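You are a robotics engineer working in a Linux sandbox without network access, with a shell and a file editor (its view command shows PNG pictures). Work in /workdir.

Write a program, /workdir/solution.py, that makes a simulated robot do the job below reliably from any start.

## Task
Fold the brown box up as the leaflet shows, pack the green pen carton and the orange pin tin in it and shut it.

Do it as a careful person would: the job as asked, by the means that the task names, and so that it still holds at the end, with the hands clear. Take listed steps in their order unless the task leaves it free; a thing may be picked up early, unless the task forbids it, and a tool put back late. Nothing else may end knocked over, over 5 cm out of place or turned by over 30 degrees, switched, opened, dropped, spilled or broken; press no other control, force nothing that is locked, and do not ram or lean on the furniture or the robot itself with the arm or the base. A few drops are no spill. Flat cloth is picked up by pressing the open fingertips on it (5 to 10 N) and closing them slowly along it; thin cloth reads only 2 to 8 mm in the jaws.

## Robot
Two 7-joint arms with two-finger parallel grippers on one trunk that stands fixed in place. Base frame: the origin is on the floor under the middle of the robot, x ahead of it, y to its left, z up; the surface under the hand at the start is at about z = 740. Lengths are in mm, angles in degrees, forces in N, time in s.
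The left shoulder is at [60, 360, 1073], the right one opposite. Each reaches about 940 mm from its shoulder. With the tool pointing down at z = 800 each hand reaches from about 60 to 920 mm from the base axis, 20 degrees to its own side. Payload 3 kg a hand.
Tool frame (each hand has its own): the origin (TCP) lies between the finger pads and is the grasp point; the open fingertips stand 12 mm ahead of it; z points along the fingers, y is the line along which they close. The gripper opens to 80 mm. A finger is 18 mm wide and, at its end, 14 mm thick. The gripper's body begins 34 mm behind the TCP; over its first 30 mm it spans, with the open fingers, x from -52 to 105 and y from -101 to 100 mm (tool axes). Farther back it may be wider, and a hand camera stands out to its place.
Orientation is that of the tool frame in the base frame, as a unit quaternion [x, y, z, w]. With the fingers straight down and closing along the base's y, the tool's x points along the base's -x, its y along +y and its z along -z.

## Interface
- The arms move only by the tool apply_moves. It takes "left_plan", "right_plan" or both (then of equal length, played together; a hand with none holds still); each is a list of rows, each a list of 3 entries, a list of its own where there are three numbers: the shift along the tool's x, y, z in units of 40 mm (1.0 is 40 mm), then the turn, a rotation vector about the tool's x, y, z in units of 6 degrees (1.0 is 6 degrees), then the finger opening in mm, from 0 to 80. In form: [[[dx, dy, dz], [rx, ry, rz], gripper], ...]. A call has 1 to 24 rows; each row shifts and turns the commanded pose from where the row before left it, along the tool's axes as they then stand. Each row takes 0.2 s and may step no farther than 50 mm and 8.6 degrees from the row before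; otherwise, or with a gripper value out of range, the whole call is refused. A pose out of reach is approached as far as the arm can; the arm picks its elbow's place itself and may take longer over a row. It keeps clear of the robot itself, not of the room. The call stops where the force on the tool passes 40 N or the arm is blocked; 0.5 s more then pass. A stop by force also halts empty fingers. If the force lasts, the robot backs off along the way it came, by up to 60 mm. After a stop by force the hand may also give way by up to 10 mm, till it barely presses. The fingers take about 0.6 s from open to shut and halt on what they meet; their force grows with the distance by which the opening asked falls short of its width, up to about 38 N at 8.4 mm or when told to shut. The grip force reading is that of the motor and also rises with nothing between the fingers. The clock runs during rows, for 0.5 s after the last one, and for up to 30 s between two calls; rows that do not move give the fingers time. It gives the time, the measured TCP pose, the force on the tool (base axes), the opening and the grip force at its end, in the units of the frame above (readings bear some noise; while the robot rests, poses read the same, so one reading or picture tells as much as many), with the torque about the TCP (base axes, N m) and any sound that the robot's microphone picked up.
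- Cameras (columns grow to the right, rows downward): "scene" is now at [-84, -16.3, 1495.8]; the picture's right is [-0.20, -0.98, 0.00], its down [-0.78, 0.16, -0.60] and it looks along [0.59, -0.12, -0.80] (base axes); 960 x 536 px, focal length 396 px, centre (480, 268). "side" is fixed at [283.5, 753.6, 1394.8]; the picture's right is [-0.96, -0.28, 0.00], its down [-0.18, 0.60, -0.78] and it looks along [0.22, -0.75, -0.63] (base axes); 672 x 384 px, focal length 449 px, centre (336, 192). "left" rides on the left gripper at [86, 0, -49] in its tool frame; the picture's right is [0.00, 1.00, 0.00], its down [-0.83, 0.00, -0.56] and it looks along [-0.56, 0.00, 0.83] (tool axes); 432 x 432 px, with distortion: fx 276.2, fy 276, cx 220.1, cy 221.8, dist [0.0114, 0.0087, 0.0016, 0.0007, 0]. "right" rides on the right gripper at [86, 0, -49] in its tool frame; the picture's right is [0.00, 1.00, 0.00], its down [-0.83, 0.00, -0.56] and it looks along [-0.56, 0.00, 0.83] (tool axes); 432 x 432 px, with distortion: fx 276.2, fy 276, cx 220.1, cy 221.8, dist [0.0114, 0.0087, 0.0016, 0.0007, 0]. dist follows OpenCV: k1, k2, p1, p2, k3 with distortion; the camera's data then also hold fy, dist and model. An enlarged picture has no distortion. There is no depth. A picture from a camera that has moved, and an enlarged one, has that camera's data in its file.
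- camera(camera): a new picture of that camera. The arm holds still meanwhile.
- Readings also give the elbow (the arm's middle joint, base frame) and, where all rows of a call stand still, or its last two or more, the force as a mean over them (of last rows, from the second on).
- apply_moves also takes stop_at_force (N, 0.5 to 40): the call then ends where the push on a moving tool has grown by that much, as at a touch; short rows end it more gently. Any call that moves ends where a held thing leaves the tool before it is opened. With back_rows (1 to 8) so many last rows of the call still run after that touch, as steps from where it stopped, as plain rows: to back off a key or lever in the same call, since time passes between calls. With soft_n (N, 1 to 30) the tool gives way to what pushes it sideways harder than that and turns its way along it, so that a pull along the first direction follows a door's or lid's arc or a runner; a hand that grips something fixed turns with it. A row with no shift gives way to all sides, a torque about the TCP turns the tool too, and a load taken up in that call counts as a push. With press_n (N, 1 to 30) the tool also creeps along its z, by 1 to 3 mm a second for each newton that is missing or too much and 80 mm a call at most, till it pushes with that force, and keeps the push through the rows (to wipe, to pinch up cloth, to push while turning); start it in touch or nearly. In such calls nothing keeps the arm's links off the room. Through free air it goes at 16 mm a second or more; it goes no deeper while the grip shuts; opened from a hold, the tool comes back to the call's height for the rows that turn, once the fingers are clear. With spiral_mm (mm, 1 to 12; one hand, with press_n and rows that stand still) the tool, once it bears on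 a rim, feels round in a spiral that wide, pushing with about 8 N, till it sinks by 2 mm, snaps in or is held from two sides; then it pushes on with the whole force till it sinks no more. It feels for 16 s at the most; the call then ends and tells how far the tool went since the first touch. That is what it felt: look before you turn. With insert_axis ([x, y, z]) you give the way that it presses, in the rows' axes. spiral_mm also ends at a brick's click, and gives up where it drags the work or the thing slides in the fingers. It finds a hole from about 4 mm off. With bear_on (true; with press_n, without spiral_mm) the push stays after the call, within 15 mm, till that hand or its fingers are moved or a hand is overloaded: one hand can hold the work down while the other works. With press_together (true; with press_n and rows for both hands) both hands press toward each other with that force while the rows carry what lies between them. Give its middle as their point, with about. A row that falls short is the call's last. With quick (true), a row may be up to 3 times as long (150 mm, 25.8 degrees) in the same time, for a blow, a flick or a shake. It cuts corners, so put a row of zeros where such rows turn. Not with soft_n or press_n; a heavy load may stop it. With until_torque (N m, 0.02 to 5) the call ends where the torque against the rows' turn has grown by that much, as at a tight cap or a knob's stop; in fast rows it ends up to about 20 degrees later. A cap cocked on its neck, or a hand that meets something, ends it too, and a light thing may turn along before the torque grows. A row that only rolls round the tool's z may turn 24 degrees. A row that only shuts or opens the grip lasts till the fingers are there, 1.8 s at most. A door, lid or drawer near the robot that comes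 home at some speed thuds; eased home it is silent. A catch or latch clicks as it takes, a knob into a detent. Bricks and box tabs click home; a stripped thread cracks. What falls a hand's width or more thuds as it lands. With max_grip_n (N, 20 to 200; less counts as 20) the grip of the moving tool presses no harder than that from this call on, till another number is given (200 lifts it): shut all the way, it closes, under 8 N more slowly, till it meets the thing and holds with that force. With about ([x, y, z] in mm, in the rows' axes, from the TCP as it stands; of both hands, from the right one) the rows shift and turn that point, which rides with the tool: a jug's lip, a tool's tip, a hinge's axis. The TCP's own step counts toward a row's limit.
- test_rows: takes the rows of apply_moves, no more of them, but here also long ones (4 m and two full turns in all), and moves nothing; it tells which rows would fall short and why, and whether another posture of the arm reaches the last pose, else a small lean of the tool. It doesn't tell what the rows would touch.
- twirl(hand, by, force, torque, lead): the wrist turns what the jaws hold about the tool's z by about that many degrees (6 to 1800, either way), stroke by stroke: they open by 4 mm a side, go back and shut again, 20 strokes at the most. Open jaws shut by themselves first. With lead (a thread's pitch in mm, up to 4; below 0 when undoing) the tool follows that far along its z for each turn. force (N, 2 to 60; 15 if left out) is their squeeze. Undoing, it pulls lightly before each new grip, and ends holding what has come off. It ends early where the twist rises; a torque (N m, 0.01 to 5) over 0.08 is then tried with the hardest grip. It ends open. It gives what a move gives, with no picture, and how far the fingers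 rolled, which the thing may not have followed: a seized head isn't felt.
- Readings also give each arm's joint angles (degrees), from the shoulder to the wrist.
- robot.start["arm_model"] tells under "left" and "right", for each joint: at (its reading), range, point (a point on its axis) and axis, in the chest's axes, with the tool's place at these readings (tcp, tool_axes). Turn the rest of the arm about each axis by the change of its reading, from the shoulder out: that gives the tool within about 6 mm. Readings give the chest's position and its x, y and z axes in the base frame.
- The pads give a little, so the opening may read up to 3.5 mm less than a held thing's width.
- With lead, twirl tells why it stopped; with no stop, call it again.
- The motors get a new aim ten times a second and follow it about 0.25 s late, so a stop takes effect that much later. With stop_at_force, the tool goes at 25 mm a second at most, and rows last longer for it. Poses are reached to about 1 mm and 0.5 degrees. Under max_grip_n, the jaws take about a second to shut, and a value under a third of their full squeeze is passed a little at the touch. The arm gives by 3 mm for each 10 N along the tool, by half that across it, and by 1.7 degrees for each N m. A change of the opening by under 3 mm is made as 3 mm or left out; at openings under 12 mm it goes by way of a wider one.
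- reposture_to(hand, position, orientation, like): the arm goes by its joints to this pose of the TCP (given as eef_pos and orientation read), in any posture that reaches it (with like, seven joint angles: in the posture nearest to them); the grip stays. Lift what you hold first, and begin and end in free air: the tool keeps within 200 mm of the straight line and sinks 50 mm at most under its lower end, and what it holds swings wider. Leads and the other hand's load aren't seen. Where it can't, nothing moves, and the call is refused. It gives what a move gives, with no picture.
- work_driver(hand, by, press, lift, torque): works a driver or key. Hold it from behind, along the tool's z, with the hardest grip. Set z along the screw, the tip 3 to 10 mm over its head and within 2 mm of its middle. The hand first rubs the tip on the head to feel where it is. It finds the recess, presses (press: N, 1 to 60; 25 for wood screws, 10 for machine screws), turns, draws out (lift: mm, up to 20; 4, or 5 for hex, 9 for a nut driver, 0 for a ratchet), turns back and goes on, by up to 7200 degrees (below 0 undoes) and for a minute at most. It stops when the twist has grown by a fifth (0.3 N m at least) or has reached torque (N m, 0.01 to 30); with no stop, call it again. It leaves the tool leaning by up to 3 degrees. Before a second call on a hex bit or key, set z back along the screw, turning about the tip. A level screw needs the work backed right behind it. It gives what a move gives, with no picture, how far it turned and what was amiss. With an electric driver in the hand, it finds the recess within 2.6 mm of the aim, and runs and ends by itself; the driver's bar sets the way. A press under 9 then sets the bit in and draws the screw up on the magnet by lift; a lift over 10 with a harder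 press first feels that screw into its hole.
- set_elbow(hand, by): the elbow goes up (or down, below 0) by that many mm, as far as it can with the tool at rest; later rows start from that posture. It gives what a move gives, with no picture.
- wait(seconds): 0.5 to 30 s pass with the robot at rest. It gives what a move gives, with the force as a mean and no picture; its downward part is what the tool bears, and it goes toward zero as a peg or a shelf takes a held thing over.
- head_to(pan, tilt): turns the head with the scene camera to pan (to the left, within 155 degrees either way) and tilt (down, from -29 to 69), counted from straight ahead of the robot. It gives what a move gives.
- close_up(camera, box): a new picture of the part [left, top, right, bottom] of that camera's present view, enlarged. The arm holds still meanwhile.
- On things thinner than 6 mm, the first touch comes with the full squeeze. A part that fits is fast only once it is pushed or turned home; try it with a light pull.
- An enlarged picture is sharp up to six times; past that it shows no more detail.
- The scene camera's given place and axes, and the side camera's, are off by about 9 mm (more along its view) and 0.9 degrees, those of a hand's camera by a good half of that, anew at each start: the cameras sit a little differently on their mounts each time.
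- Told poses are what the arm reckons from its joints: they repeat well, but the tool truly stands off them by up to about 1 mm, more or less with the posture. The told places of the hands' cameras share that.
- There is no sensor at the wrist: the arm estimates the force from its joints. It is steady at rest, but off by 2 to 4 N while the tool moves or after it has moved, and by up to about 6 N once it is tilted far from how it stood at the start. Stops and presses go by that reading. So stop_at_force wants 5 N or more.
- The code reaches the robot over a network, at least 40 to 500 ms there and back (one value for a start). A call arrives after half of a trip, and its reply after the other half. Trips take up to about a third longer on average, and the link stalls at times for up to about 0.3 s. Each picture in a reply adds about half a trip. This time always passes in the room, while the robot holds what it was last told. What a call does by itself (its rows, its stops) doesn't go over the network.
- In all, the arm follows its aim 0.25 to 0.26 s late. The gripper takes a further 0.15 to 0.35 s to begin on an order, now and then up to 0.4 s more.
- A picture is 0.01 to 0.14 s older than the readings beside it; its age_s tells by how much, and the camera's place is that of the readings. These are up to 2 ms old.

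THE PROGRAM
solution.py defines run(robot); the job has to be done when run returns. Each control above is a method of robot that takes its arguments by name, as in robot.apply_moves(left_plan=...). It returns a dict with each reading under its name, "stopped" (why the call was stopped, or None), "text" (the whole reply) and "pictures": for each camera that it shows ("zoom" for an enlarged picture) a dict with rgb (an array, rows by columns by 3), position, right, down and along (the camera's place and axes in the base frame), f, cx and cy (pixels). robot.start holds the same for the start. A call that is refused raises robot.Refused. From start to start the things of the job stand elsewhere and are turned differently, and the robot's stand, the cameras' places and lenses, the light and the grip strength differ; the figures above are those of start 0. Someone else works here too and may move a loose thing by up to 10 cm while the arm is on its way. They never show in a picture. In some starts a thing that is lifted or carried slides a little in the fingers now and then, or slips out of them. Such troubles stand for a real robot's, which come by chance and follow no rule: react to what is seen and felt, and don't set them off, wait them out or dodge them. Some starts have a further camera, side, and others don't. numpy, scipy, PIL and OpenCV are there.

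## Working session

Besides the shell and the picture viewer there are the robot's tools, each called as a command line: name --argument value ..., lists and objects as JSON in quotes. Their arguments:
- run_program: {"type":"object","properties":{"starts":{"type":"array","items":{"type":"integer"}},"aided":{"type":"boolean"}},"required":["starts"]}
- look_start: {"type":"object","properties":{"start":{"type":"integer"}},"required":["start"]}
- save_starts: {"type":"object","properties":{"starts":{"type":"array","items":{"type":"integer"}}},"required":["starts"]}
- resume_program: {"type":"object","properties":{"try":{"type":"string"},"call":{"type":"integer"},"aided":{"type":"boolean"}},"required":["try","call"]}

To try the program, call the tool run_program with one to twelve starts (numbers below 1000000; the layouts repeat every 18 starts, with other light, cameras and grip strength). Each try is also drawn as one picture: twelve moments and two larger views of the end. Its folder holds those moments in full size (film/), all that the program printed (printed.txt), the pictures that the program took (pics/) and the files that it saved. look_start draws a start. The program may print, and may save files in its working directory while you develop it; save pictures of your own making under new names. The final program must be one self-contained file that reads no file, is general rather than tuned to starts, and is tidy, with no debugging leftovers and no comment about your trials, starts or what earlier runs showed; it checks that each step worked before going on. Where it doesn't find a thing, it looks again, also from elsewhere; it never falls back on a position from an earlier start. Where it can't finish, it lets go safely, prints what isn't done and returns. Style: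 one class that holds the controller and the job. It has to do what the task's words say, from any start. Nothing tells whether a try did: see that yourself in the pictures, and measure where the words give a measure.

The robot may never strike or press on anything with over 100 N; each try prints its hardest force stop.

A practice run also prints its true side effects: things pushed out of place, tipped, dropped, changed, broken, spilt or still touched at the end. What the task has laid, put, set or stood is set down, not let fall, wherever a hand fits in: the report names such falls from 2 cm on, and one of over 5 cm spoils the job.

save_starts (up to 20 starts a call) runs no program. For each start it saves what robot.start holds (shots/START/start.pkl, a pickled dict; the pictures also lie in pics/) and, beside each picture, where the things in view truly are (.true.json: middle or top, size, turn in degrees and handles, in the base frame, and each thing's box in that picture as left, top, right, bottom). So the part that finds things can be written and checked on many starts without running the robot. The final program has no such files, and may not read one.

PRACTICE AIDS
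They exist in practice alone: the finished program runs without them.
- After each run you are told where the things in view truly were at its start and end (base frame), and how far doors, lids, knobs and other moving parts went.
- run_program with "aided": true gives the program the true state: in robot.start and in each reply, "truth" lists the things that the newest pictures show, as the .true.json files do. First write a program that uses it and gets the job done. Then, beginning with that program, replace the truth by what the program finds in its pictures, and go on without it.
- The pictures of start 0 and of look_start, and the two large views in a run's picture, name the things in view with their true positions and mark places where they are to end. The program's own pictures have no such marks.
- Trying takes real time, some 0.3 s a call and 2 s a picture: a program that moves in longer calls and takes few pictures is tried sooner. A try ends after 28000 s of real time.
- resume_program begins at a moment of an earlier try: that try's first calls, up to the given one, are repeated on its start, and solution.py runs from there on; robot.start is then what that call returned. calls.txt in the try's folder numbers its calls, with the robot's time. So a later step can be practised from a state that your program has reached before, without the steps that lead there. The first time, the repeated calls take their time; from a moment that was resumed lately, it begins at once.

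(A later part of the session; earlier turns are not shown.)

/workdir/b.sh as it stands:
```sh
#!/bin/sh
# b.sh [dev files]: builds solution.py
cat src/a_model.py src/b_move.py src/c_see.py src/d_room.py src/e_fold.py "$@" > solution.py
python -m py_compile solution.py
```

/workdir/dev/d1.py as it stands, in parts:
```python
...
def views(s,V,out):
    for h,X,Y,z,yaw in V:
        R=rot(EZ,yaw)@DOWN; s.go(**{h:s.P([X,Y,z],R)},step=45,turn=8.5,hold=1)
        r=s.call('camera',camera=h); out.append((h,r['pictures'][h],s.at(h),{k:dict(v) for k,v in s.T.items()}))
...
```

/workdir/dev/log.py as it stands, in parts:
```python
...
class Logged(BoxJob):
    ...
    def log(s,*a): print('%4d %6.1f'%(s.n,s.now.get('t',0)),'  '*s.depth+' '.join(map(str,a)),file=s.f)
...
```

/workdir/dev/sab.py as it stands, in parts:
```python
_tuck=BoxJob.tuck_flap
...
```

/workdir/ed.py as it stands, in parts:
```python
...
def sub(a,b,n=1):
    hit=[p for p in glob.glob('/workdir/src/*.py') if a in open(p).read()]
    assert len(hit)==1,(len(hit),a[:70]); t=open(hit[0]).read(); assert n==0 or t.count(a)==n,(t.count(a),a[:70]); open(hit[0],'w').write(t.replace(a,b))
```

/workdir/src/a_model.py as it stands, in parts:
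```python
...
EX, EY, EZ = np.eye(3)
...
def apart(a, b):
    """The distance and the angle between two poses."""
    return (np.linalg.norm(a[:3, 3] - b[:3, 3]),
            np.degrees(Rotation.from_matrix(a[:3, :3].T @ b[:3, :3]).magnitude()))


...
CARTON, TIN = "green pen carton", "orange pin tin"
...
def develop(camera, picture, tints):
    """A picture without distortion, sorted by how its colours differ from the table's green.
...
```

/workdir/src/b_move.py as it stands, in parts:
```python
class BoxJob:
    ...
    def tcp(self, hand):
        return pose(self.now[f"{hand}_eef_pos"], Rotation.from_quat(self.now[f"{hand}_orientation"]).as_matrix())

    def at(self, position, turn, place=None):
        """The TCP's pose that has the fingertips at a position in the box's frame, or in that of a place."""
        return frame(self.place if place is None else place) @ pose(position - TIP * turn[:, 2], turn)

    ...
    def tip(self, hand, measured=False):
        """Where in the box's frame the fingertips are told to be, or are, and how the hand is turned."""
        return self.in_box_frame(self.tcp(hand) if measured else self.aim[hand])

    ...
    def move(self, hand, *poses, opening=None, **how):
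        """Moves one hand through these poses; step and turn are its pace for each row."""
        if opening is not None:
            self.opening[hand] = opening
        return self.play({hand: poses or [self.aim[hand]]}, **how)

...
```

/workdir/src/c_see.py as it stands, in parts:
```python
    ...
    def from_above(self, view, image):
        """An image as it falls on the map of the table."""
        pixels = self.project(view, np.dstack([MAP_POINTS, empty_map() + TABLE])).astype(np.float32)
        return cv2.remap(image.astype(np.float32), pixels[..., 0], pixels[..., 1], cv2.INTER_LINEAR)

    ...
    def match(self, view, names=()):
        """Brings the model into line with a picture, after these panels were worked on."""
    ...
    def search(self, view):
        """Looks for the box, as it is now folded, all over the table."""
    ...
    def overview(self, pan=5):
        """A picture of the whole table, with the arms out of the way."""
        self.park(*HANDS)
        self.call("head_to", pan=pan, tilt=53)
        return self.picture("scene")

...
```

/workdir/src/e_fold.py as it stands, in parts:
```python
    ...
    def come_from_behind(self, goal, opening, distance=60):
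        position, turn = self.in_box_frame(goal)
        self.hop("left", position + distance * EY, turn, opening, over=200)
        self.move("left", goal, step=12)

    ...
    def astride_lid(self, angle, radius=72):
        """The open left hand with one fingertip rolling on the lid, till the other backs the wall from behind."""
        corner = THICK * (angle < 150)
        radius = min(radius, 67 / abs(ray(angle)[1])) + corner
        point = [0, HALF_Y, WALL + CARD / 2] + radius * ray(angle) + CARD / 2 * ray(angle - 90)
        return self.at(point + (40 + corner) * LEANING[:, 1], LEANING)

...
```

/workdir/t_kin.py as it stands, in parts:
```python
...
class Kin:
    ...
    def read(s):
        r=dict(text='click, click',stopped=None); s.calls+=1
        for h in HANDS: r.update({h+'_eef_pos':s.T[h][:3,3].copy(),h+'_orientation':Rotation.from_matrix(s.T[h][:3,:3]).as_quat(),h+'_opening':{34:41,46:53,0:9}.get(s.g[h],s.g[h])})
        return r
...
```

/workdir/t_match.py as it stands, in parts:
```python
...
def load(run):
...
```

```bash
cd /workdir && cat dev/log.py dev/sab.py; cat sm.sh lg.sh; cat /tmp/mask.py /tmp/fwest.py; cat ed.py
```

```text
import pickle, time, traceback, os
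np.set_printoptions(precision=1, suppress=True, linewidth=220)
RESUME = None
LAST = None
exec(open('/workdir/dev/conf.py').read())
def truth_pose(tr):
    b=tr['brown box']; pts=[((0,0),b['centre'][:2])]
    for n,p in {'back wall':(0,81.5),'front wall':(0,-81.5),'left side':(-91.5,0),'right side':(91.5,0),'lid':(0,136.6),'lid flap':(0,289.7)}.items():
        if n in tr and tr[n]['pivot'][2]<743 and abs(tr.get('back wall',{'now':0})['now'] if 'lid' in n else 0)<2: pts.append((p,tr[n]['pivot'][:2]))
    if len(pts)<3: return np.r_[b['centre'][:2],b['yaw']]
    A=np.array([p for p,_ in pts],float);B=np.array([p for _,p in pts],float);a=A-A.mean(0);c=B-B.mean(0)
    t=np.arctan2((a[:,0]*c[:,1]-a[:,1]*c[:,0]).sum(),(a*c).sum());R=rot(EZ,np.degrees(t))[:2,:2]
    return np.r_[B.mean(0)-R@A.mean(0),np.degrees(t)]
def short(n): return ''.join(w[0] for w in (n.split() if isinstance(n,str) else [n[0],'side',n[1]])).upper()
class Logged(BoxJob):
    def __init__(s,robot):
        super().__init__(robot); s.n=0; s.T={}; s.fresh={}; s.depth=0; s.f=open('log.txt','w',buffering=1); s.views=[]; s.first=0; s.npic=0
        if RESUME:
            path=RESUME[min(RESUME,key=lambda t:abs(t-robot.start['t']))] if isinstance(RESUME,dict) else RESUME
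            d=pickle.load(open(path,'rb')); s.__dict__.update(d)
            if isinstance(RESUME,dict):
                s.aim={h:s.tcp(h) for h in HANDS}; s.working={h for h in HANDS if apart(s.aim[h],PARKED[h])[0]>20}
    def log(s,*a): print('%4d %6.1f'%(s.n,s.now.get('t',0)),'  '*s.depth+' '.join(map(str,a)),file=s.f)
    def call(s,control,**k):
        s.n+=1
        try: r=super().call(control,**k)
        except s.robot.Refused as e:
            s.n-=1; s.log('REFUSED',control,str(e)[:200]); raise
        if r.get('truth'):
            s.fresh={t['name'].replace('brown box ',''):t for t in r['truth']}; s.T.update(s.fresh)
        x=[l for l in r['text'].split('\n') if l and not l.startswith(('t:','left_','right_','chest','head ','left joints','right joints','stopped in row','stops so far'))]
        if control!='camera' and x: s.log('!',' | '.join(x)[:260])
        if 'out of reach' in r['text'] or 'leant' in r['text']: s.log('joints',*[np.round(s.now[h+'_joint angles']).astype(int).tolist() for h in HANDS],*[np.round(s.tip(h,True)[0]) for h in HANDS])
        if r.get('stopped'): s.log('STOP',r['stopped'][:80],[np.round(r[h+'_contact_force']).tolist() for h in HANDS])
        if control=='reposture_to': s.log('posture',k['hand'],np.round(r[k['hand']+'_joint angles']))
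        if control=='camera': s.views.append((s.n,k['camera'],r['pictures'][k['camera']],s.fresh,s.place.copy(),dict(s.angle)))
        return r
    def play(s,paths,**k):
        r=super().play(paths,**k)
        if s.fresh and 'brown box' in s.fresh:
            cur={n:t['now'] for n,t in s.fresh.items() if n in s.angle}; last=s.__dict__.setdefault('lastang',{})
            ch={n:a for n,a in cur.items() if abs(a-last.get(n,0))>2.5}; last.update(ch); b=s.fresh['brown box']; bp=np.r_[b['centre'][:2],b['yaw'],b['tilt']]
            moved=np.abs(bp-s.__dict__.get('lastpos',bp*0)).max()>1.5
            if moved: s.lastpos=bp
            if ch or moved: s.log('~',' '.join('%s=%.0f'%(short(n),a) for n,a in sorted(ch.items())),bp if moved else '')
        for h in paths:
            d,a=apart(s.aim[h],s.tcp(h)); F=np.array(s.now[h+'_contact_force'])
            if d>3.5 or a>2.5 or np.linalg.norm(F)>8 or VERBOSE:
                s.log('.',h[0],'cmd',s.tip(h)[0],'off',s.tip(h,True)[0]-s.tip(h)[0],'a%.1f'%a,'F',np.round(rot(EZ,-s.place[2])@F),'o',s.now[h+'_opening'],'g%.0f'%s.now[h+'_gripper_force'],*(['j',np.round(s.now[h+'_joint angles'])] if d>3.5 and np.linalg.norm(F)<6 else []))
        return r
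    def state(s):
        o='est %s '%s.place+' '.join('%s=%.0f'%(short(n),a) for n,a in s.angle.items() if abs(a)>.5)
        if 'brown box' in s.fresh:
            o+=' | err %s '%(s.place-truth_pose(s.fresh))+' '.join('%s=%.0f'%(short(n),t['now']) for n,t in s.fresh.items() if n in s.angle and (abs(t['now']-s.angle[n])>3))
        return o
    def match(s,view,names=()):
        r=super().match(view,names); s.log('match',view.camera,r,s.state()); return r
    def spot(s,view,name):
        p,w=super().spot(view,name); t=s.fresh.get(name)
        s.log('spot',view.camera,name[-3:],p,w,*(['true',t['centre'],t['yaw']] if t else [])); return p,w
    def route(s,first):
        r=super().route(first); last=None; o=[]
        for n,p in r.items():
            if p is not last: o.append(str(np.round(p)))
            o.append('%s%.0f'%(short(n),s.margin(n,p))); last=p
        s.log('route',*o); return r
    def steps(s):
        out=[]
        for i,(w,f) in enumerate(super().steps()):
            def g(i=i,w=w,f=f):
                d={k:v for k,v in s.__dict__.items() if k not in('robot','now','f','views')}; d['first']=i; d['depth']=0
                if not os.path.exists(f'state{i}.pkl'): pickle.dump(d,open(f'state{i}.pkl','wb'))
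                s.log(f'==== {i} {w}'); r=f(); s.log('=>',r,s.state()); return r
            out.append((w,g))
        return out[s.first:LAST]
def wrap(name):
    old=getattr(BoxJob,name)
    def new(s,*a,**k):
        s.log('>',name,*[x for x in a if isinstance(x,(str,int,float)) or (isinstance(x,(np.ndarray,list,tuple)) and np.ndim(x)==1)]); s.depth+=1
        try: r=old(s,*a,**k)
        except InterruptedError as e: s.log('interrupted:',str(e)[:70]); raise
        finally: s.depth-=1
        if r is not None and name in('push_edge','touch','lift_front_wall'): s.log('  =',r)
        return r
    setattr(Logged,name,new)
for _n in 'withdraw hold push_edge lift fold fold_ear drag pick lower put_aside lift_front_wall curl_front_wall roll_front_wall seat_front_wall pinch search'.split(): wrap(_n)
def run(robot):
    j=Logged(robot)
    try: j.run()
    except Exception: print(traceback.format_exc()[-1500:])
    j.log('mount',j.mount)
    if SAVE: pickle.dump(j.views,open('views.pkl','wb'))
    print('calls',j.n,'t',j.now.get('t'))
_c=Logged.call
def _call(s,control,**k):
    if control=='set_elbow': e0=np.array(s.now[k['hand']+'_elbow']); p0=s.tip(k['hand'],True)[0]
    r=_c(s,control,**k)
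    if control=='set_elbow': s.log('elbow',k['hand'],np.round(e0),np.round(r[k['hand']+'_elbow']),'tip',s.tip(k['hand'],True)[0]-p0,'F',np.round(r[k['hand']+'_contact_force']))
    return r
Logged.call=_call
for _n in 'raise_front_wall draw_near'.split(): wrap(_n)
def _hw(s,hand,name):
    r=BoxJob.holds_well(s,hand,name)
    if name==CARTON and s.holds(hand,name):
        view=develop(hand,s.views[-1][2],s.tints); along=np.arange(-20,89,2)
        top = [[(x, y, TIP + GRASP_HEIGHT - GOODS_HEIGHT) for y in range(-14, 15, 4)] for x in along]
        g=sample(view.masks[name], s.project(view, carried(s.tcp(hand), top))).mean(1)
        t=s.fresh.get(name)
        s.log('holds',r,''.join(str(min(9,int(v*10))) for v in g),along[g>.4][-1:],*([np.round(carried(np.linalg.inv(s.tcp(hand)),t['centre']))] if t else []))
    return r
Logged.holds_well=_hw

_tuck=BoxJob.tuck_flap
def _sab(s):
    import re
    mode=int(os.environ.get('X',re.findall(r'\d+',os.getcwd())[-1]))//18%3 if 'start' in os.getcwd() else int(abs(s.robot.start['left_eef_pos'][0])*10)%3
    s.log('MODE',mode,os.getcwd())
    if mode==0 or s.__dict__.get('sab'): return _tuck(s)
    s.sab=1
    s.move("left", *(s.astride_lid(angle) for angle in (147, 150, 153, 156, 159)), step=4)
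    if mode==1:
        s.wait(4); s.move("left", *(s.astride_lid(angle) for angle in range(160,176,2)), step=3); s.wait(5)
        raise InterruptedError('sabotage 1')
    s.move("right", s.on_flap(159, 45, 40, off=45), s.on_flap(159, 45, 40, off=15), step=15)
    s.move("right", *(s.on_flap(159, flap, max(25, 53.5 - 0.3 * flap)) for flap in range(45, 91, 9)), step=4)
    s.play({"left": [s.astride_lid(angle) for angle in range(160, 168)],"right": [s.on_flap(160 + min(i,3), 92, 25, 29 - i / 2) for i in range(8)]}, step=3)
    position, turn = s.tip("right")
    s.move("right", s.at(position + [0, -12, 2], turn), s.at(position + [0, -60, 20], turn), step=8)
    s.move("left", *(s.astride_lid(angle) for angle in range(168,173,2)), step=3)
    raise InterruptedError('sabotage 2')
Logged.tuck_flap=_sab
#!/bin/sh
# sm.sh run-prefix : troubles per try
for r in runs/$1_start*; do echo "--- ${r#runs/}"; grep "====\|STOP.*limit\|STOP.*block\|interrupted\|False\|withdraw\|REFUSED\|thud" $r/log.txt | sed -E 's/^ *([0-9]+) +[0-9.]+/\1/; s/ +/ /g; s/the force on the tool passed its limit/LIMIT/; s/stopped in //; s/ est .*//; s/ \(t.*//' | cut -c1-90 | awk '/====/{printf "[%s@%s] ", $3, $1; next} {printf "\n   %s ", $0}'; echo; done
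#!/bin/sh
# lg.sh run from-pattern lines : compact log
awk -v p="$2" '$0~p{q=1} q' runs/$1/log.txt | grep -v "route\|posture\|\. l cmd.*o 79" | sed -E 's/ (LS|RS|LFE|RFE|LBE|RBE)=(8[3-9]|9[0-4])//g; s/^ *([0-9]+) +[0-9.]+/\1/; s/  +/ /g; s/the force on the tool passed its limit/LIMIT/; s/stopped in //' | cut -c1-${4:-135} | head -$3
import pickle,sys,cv2,numpy as np
sys.path.insert(0,'/workdir')
src=''.join(open(f'/workdir/src/{n}.py').read() for n in 'a_model b_move c_see d_room e_fold'.split())
exec(src)
run,ns=sys.argv[1].split(':'); V=pickle.load(open(f'runs/{run}/views.pkl','rb'))
ims=[]
for n in map(int,ns.split(',')):
    v=min(V,key=lambda v:abs(v[0]-n)); w=develop(v[1],v[2])
    im=np.zeros(w.card.shape+(3,),np.uint8); im[w.card]=(60,120,200); im[w.table]=(60,140,60)
    b=np.clip((w.brown+0.2)*200,0,255).astype(np.uint8); b=np.dstack([b]*3)
    im=np.vstack([im,b]); ims.append(cv2.resize(im,(im.shape[1]*720//im.shape[0],720),interpolation=cv2.INTER_AREA))
cv2.imwrite('m0.png',np.hstack(ims))
import pickle,sys,cv2,numpy as np,glob,re,time
from multiprocessing import Pool
src=''.join(open(f'/workdir/src/{n}.py').read() for n in 'a_model b_move c_see d_room e_fold'.split())
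exec(src)
from numpy import array
np.set_printoptions(precision=1,suppress=True,linewidth=200)
def one(d):
    cv2.setNumThreads(1)
    L=open(d+'/log.txt').read().split('\n'); m=[l for l in L if 'mount {' in l]
    if not m: return []
    mount=eval(m[0].split('mount ')[1]); V=pickle.load(open(d+'/views.pkl','rb')); out=[]; step=None
    for l in L:
        if '====' in l: step=int(l.split('====')[1].split()[0])
        if step==5 and 'match right' in l:
            n=int(l.split()[0]); v=[v for v in V if v[0]==n][0]; t=v[3]
            if 'front wall' not in t or 'inner wall' not in t: continue
            tr=[t.get(k,{'now':np.nan})['now'] for k in ('front wall','wall top','inner wall')]
            if tr[0]<5 and tr[2]<5: continue
            j=BoxJob.__new__(BoxJob); j.mount=mount; j.place=v[4].copy(); j.angle=dict(v[5]); t0=time.time()
            ok=j.match(develop('right',v[2]),['front wall'])
            old=re.search(r'FW=(\d+)',l)
            out.append((d[5:],n,ok,np.array(tr),np.array([j.angle[k] for k in ('front wall','wall top','inner wall')]),old and old[1],round(time.time()-t0,1)))
    return out
if __name__=='__main__':
    with Pool(2) as P:
        for o in P.map(one,sorted(glob.glob('runs/083_start*'))+sorted(glob.glob('runs/082_start45*'))):
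            for r in o: print(*r)
import glob
def sub(a,b,n=1):
    hit=[p for p in glob.glob('/workdir/src/*.py') if a in open(p).read()]
    assert len(hit)==1,(len(hit),a[:70]); t=open(hit[0]).read(); assert n==0 or t.count(a)==n,(t.count(a),a[:70]); open(hit[0],'w').write(t.replace(a,b))
```

```bash
cd /workdir && cp -r src /tmp/src_084 && cat > /tmp/e.py <<'EOF'
from ed import sub
sub('''    warm, cold = warm - tint[0], cold - tint[1]
''','''    warm, cold = warm - tint[0], cold - tint[1]
    clipped = (red > np.log(250)) & (cold < -0.04)  # where red is overexposed, the lack of blue tells the warmth
    warm = np.where(clipped, np.maximum(warm, 0.2 - 0.9 * cold), warm)
''')
sub('''                view = self.overview(pan)
                if not self.match(view, names) and not self.search(view):
                    self.place, self.angle = place, angles
''','''                view = self.overview(pan)
                if not self.match(view, names):
                    self.place, self.angle = place, dict(angles)
                    if not self.search(view, names):
                        self.place, self.angle = place, angles
''')
sub('''    def search(self, view):
        """Looks for the box, as it is now folded, all over the table."""
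        votes, best = self.from_above(view, view.vote), (0, None)
''','''    def search(self, view, names=()):
        """Looks for the box, as it is now folded, all over the table."""
        votes, best = self.from_above(view, view.vote), (0, None)
        if self.support is not None:
            votes[self.support < -150] = 0
''')
sub('''            self.place = best[1]
            self.match(view)
''','''            self.place = best[1]
            self.match(view, names)
''')
EOF
PYTHONPATH=. python /tmp/e.py; cat /tmp/cast3.py | head -60; ./lg.sh 084_start496 "==== 13" 70 170
```

```text
import sys; sys.argv=sys.argv[:1]
exec(open('/tmp/cal.py').read().split("if __name__")[0])
def two(a):
    st,gain=a
    o=one(a)
    T={}; vs=[develop(c,{**p,'rgb':np.clip(p['rgb']*np.array(gain),0,255).astype(np.uint8)},T) for c,p in S[st][:1]]
    j=job(); j.search(vs[0]); j.overview=lambda:vs[0]; r=j.survey()
    return st,gain,o[2],o[3],o[4],r,{k[-3:]:v.round() for k,v in j.goods.items()},int((j.support>0).sum()),int((j.clear<0).sum())
if __name__=='__main__':
    G=[(.92,1,.92),(1.07,1,1.07),(1,1,1)]
    with Pool(2) as P:
        for o in P.map(two,[(s,g) for s in (470,400,453,5015,469,203) for g in G]): print(*o)
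447 ==== 13 shutting the lid
450 match right True est [441.9 -8.6 1.4] FW=88 WT=89 IW=90 BW=20 L=9 LF=55 LLW=100 RLW=97 | err [ 2.1 0.8 -0.1] LLW=96 WT=83 L=4 IW=96 BW=24 LF=64
452 match right True est [441.2 -8.5 1.4] FW=90 WT=89 IW=90 BW=21 L=9 LF=55 LLW=99 RLW=98 | err [ 1.4 0.9 -0.1] WT=83 IW=96 LLW=96
452 > hold right [ 0. -72.8 64.5] 60
454 . r cmd [ -0. -72.8 62.2] off [-0.4 -1. 2.3] a0.4 F [ 1. -3. 15.] o 59.8 g0
455 . r cmd [ -0. -72.8 59.5] off [-0.3 -1. 4.9] a0.4 F [-1. -3. 22.] o 59.8 g0
459 ~ LF=75 
460 ~ BW=88 L=13 LF=64 
461 ~ BW=91 L=51 
462 STOP row 2 (right hand): LIMIT at 40 N (t [[3.0, 3.0, 2.0], [3.0, -1.0, 0.0]]
462 > withdraw
468 ~ BW=84 L=38 [440. -12. 1. 0.]
470 ~ BW=77 
471 ~ BW=62 L=32 
472 ~ BW=45 
474 ==== 13 shutting the lid
475 ~ L=26 
478 match right True est [442.1 -12.1 1.7] FW=90 WT=89 IW=90 BW=44 L=27 LF=62 LLW=99 RLW=99 RBE=95 | err [ 2.2 -0.4 0.2] LLW=96 WT=83 IW=97
480 match right True est [441.7 -10.7 1.5] FW=91 WT=89 IW=90 BW=44 L=28 LF=62 LLW=98 RLW=98 RBE=95 | err [ 2. 1. -0.1] WT=83 IW=97
480 > hold right [ 0. -72.8 64.5] 60
482 . r cmd [ 0. -72.8 62.2] off [ 0.3 -1.1 1.9] a0.0 F [ 1. -3. 9.] o 59.5 g0
483 . r cmd [ 0. -72.8 59.1] off [ 0.3 -0.9 4.8] a0.2 F [ 1. -4. 17.] o 59.5 g0
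487 ~ BW=91 L=43 
488 ~ BW=70 L=32 [444. -87. 2. 0.]
490 ~ BW=78 L=37 
493 ~ BW=73 L=44 
493 . l cmd [-0. 49.5 53.5] off [2. 0. 5.5] a1.7 F [ 1. 7. 13.] o 80.0 g0
494 ~ BW=78 
495 ~ BW=82 L=40 
496 ~ BW=84 LF=61 
496 . l cmd [-0. 49.1 35.8] off [ 2.1 -1.5 5.2] a1.6 F [ 1. 5. 15.] o 80.0 g0
498 ~ BW=63 L=30 [ 444. -106. 2. 0.]
499 ~ L=27 
500 ~ BW=47 
503 match right False est [444.7 5.2 -0.1] FW=87 WT=88 IW=90 BW=89 L=91 LF=88 LLW=98 RLW=98 RBE=95 | err [ 0.8 110.8 -1.5] LF=62 L=27 BW=47 WT=84 IW=95
506 match scene False est [444.4 -10.6 0.7] FW=94 WT=89 IW=90 BW=92 L=2 LF=55 LLW=98 RLW=98 | err [ 0.4 95.4 -1.3] WT=84
506 > search
506 match scene False est [ 613.7 -414.1 -89.7] FW=94 WT=89 IW=90 BW=89 LF=55 LLW=98 RLW=98 | err [ 169.7 -308.1 -91.7] WT=84
510 match right False est [ 577.6 -424.4 -77.2] FW=94 WT=89 IW=90 BW=45 L=5 LF=55 LLW=98 RLW=98 | err [ 133.8 -318.8 -78.7] WT=84 FW=90 IW=95 LF=62 L=27
513 match scene False est [ 613.2 -431. -90.1] FW=94 WT=89 IW=90 BW=78 L=2 LF=55 LLW=98 RLW=98 | err [ 169.2 -325. -92.1] WT=84
513 > search
513 match scene False est [ 613.2 -427.4 -89.9] FW=95 WT=89 IW=90 BW=83 L=6 LF=55 LLW=98 RS=95 RLW=98 | err [ 169.2 -321.4 -91.9] WT=84
517 match right False est [ 673.3 -454.3 -95.7] FW=95 WT=89 IW=90 BW=30 L=30 LF=55 LLW=98 RS=95 RLW=98 | err [ 229.5 -348.7 -97.2] WT=84 FW=90 IW=95 LF=62 L=27 BW=47
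520 match scene False est [ 608.9 -404.2 -90.1] FW=95 WT=89 IW=90 BW=84 L=3 LF=55 LLW=98 RS=95 RLW=98 | err [ 164.9 -298.2 -92.1] WT=84
520 > search
520 match scene False est [ 609. -513.6 -90. ] FW=95 WT=89 IW=90 BW=84 L=3 LF=55 LLW=98 RS=95 RLW=98 | err [ 165. -407.6 -92. ] WT=84
524 match right False est [ 609. -513.6 -90. ] FW=95 WT=89 IW=90 BW=35 L=15 LF=55 LLW=98 RS=95 RLW=98 | err [ 165.2 -407.9 -91.7] WT=84 FW=90 IW=95
524 > withdraw
529 mount {'scene': array([-4.1, -4.4, 4.3, 0.8, -0.3, -0.6]), 'left': array([ 3.3, 3.5, -0.4, -0.1, -0.2, -0.2]), 'right': array([-1. , 1.2, 0.1, 0.3, 0.1, -0.3])}
```

```bash
cd /workdir && cat > /tmp/e.py <<'EOF'
from ed import sub
sub('votes[self.support < -150] = 0','votes[self.support < -30] = 0')
sub('''            self.come_from_behind(self.astride_lid(143, 0), 80, 230)
            self.move("left", self.astride_lid(143), step=8)
        position, turn = self.tip("right")
        self.move("right", self.at(position + 7 * EZ, turn), self.at(position + [0, -50, 10], turn), step=10)
''','''            self.come_from_behind(self.astride_lid(128, 5), 80, 230)
            self.move("left", *(self.astride_lid(*point) for point in ((132, 25), (138, 50), (143, 72))), step=8)
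        if apart(self.aim["right"], self.tcp("right"))[0] < 2:
            raise InterruptedError("the tray has slid from under the fingers")
        position, turn = self.tip("right")
        self.move("right", self.at(position + 7 * EZ, turn), self.at(position + [0, -50, 10], turn), step=8)
''')
EOF
PYTHONPATH=. python /tmp/e.py
python - <<'EOF'
t=open('/workdir/dev/sab.py').read()
t=t.replace("if mode==0 or s.__dict__.get('sab'): return _tuck(s)\n    s.sab=1\n","if s.__dict__.get('sab'): return _tuck(s)\n    s.sab=1\n    if mode==0: raise InterruptedError('sabotage 0')\n")
open('/workdir/dev/sab.py','w').write(t)
EOF
cat > /tmp/ov.py <<'EOF'
import pickle,sys,cv2,numpy as np
src=''.join(open(f'/workdir/src/{n}.py').read() for n in 'a_model b_move c_see d_room e_fold'.split())
exec(src)
run,ns=sys.argv[1].split(':'); V=pickle.load(open(f'runs/{run}/views.pkl','rb'))
gain=float(sys.argv[2]) if len(sys.argv)>2 else 1
def G(p): return {**p,'rgb':np.clip(p['rgb']*gain,0,255).astype(np.uint8)}
T={}
for v in V[:12]: develop(v[1],G(v[2]),T)
ims=[]
for n in map(int,ns.split(',')):
    v=min(V,key=lambda v:abs(v[0]-n)); p=G(v[2]); w=develop(v[1],p,T)
    im=np.zeros(w.card.shape+(3,),np.uint8); im[w.card]=(60,120,200); im[w.table]=(60,140,60); im[w.masks[TIN]]=(0,255,255); im[w.masks[CARTON]]=(255,255,0)
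    im=np.vstack([p['rgb'][...,::-1],im]); ims.append(cv2.resize(im,(im.shape[1]*720//im.shape[0],720),interpolation=cv2.INTER_AREA))
cv2.imwrite('m0.png',np.hstack(ims))
EOF
python /tmp/ov.py 084_start502:240,259,291,2
```

```text
(no output)
```

View /workdir/m0.png

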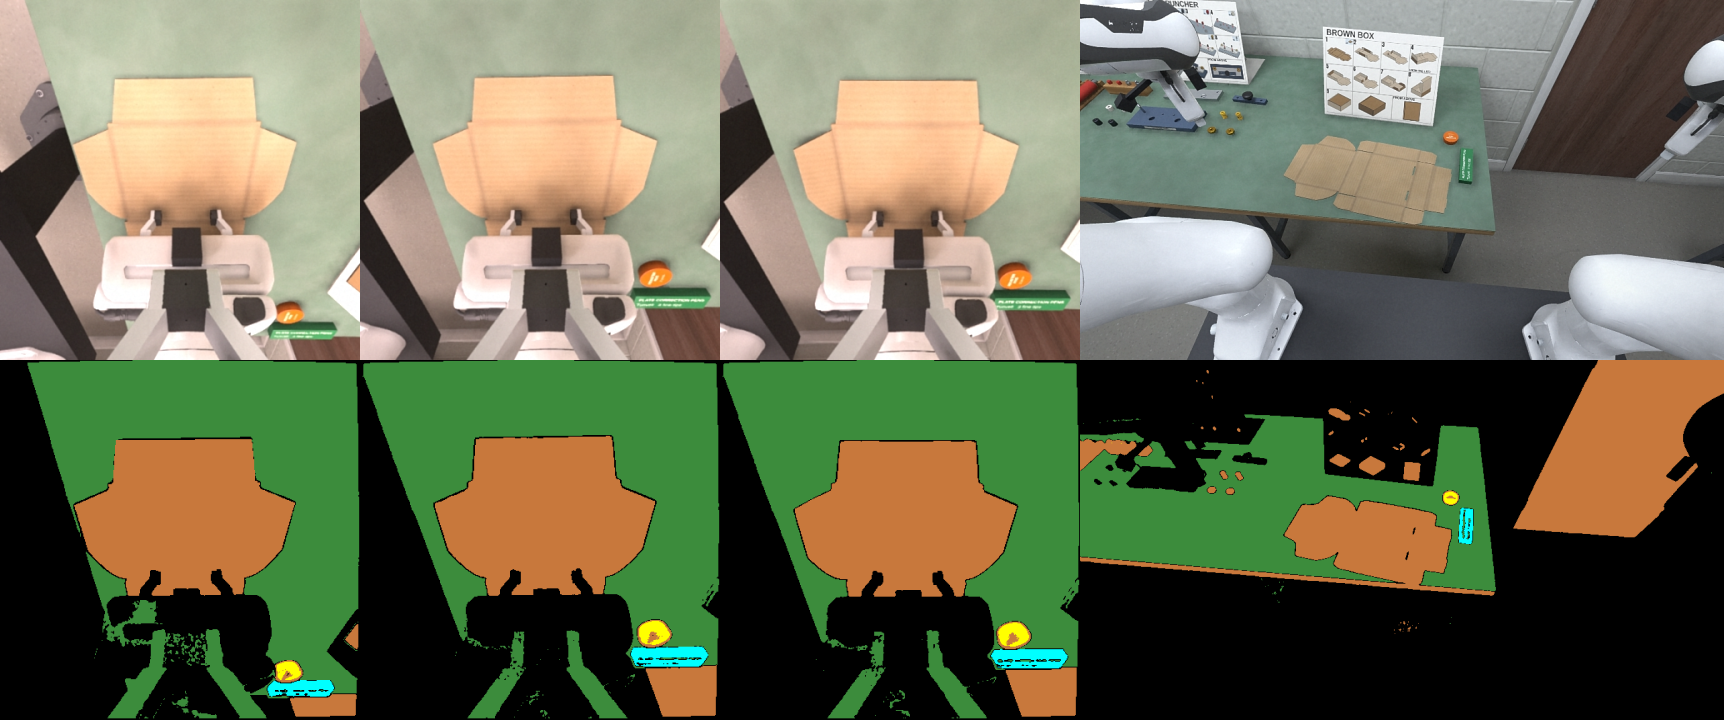

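```bash
cd /workdir && python /tmp/ov.py 084_start502:240,259,120,2 1.15; ./b.sh dev/log.py dev/sab.py; cat dev/conf.py
```

```text
VERBOSE=0; SAVE=1
```

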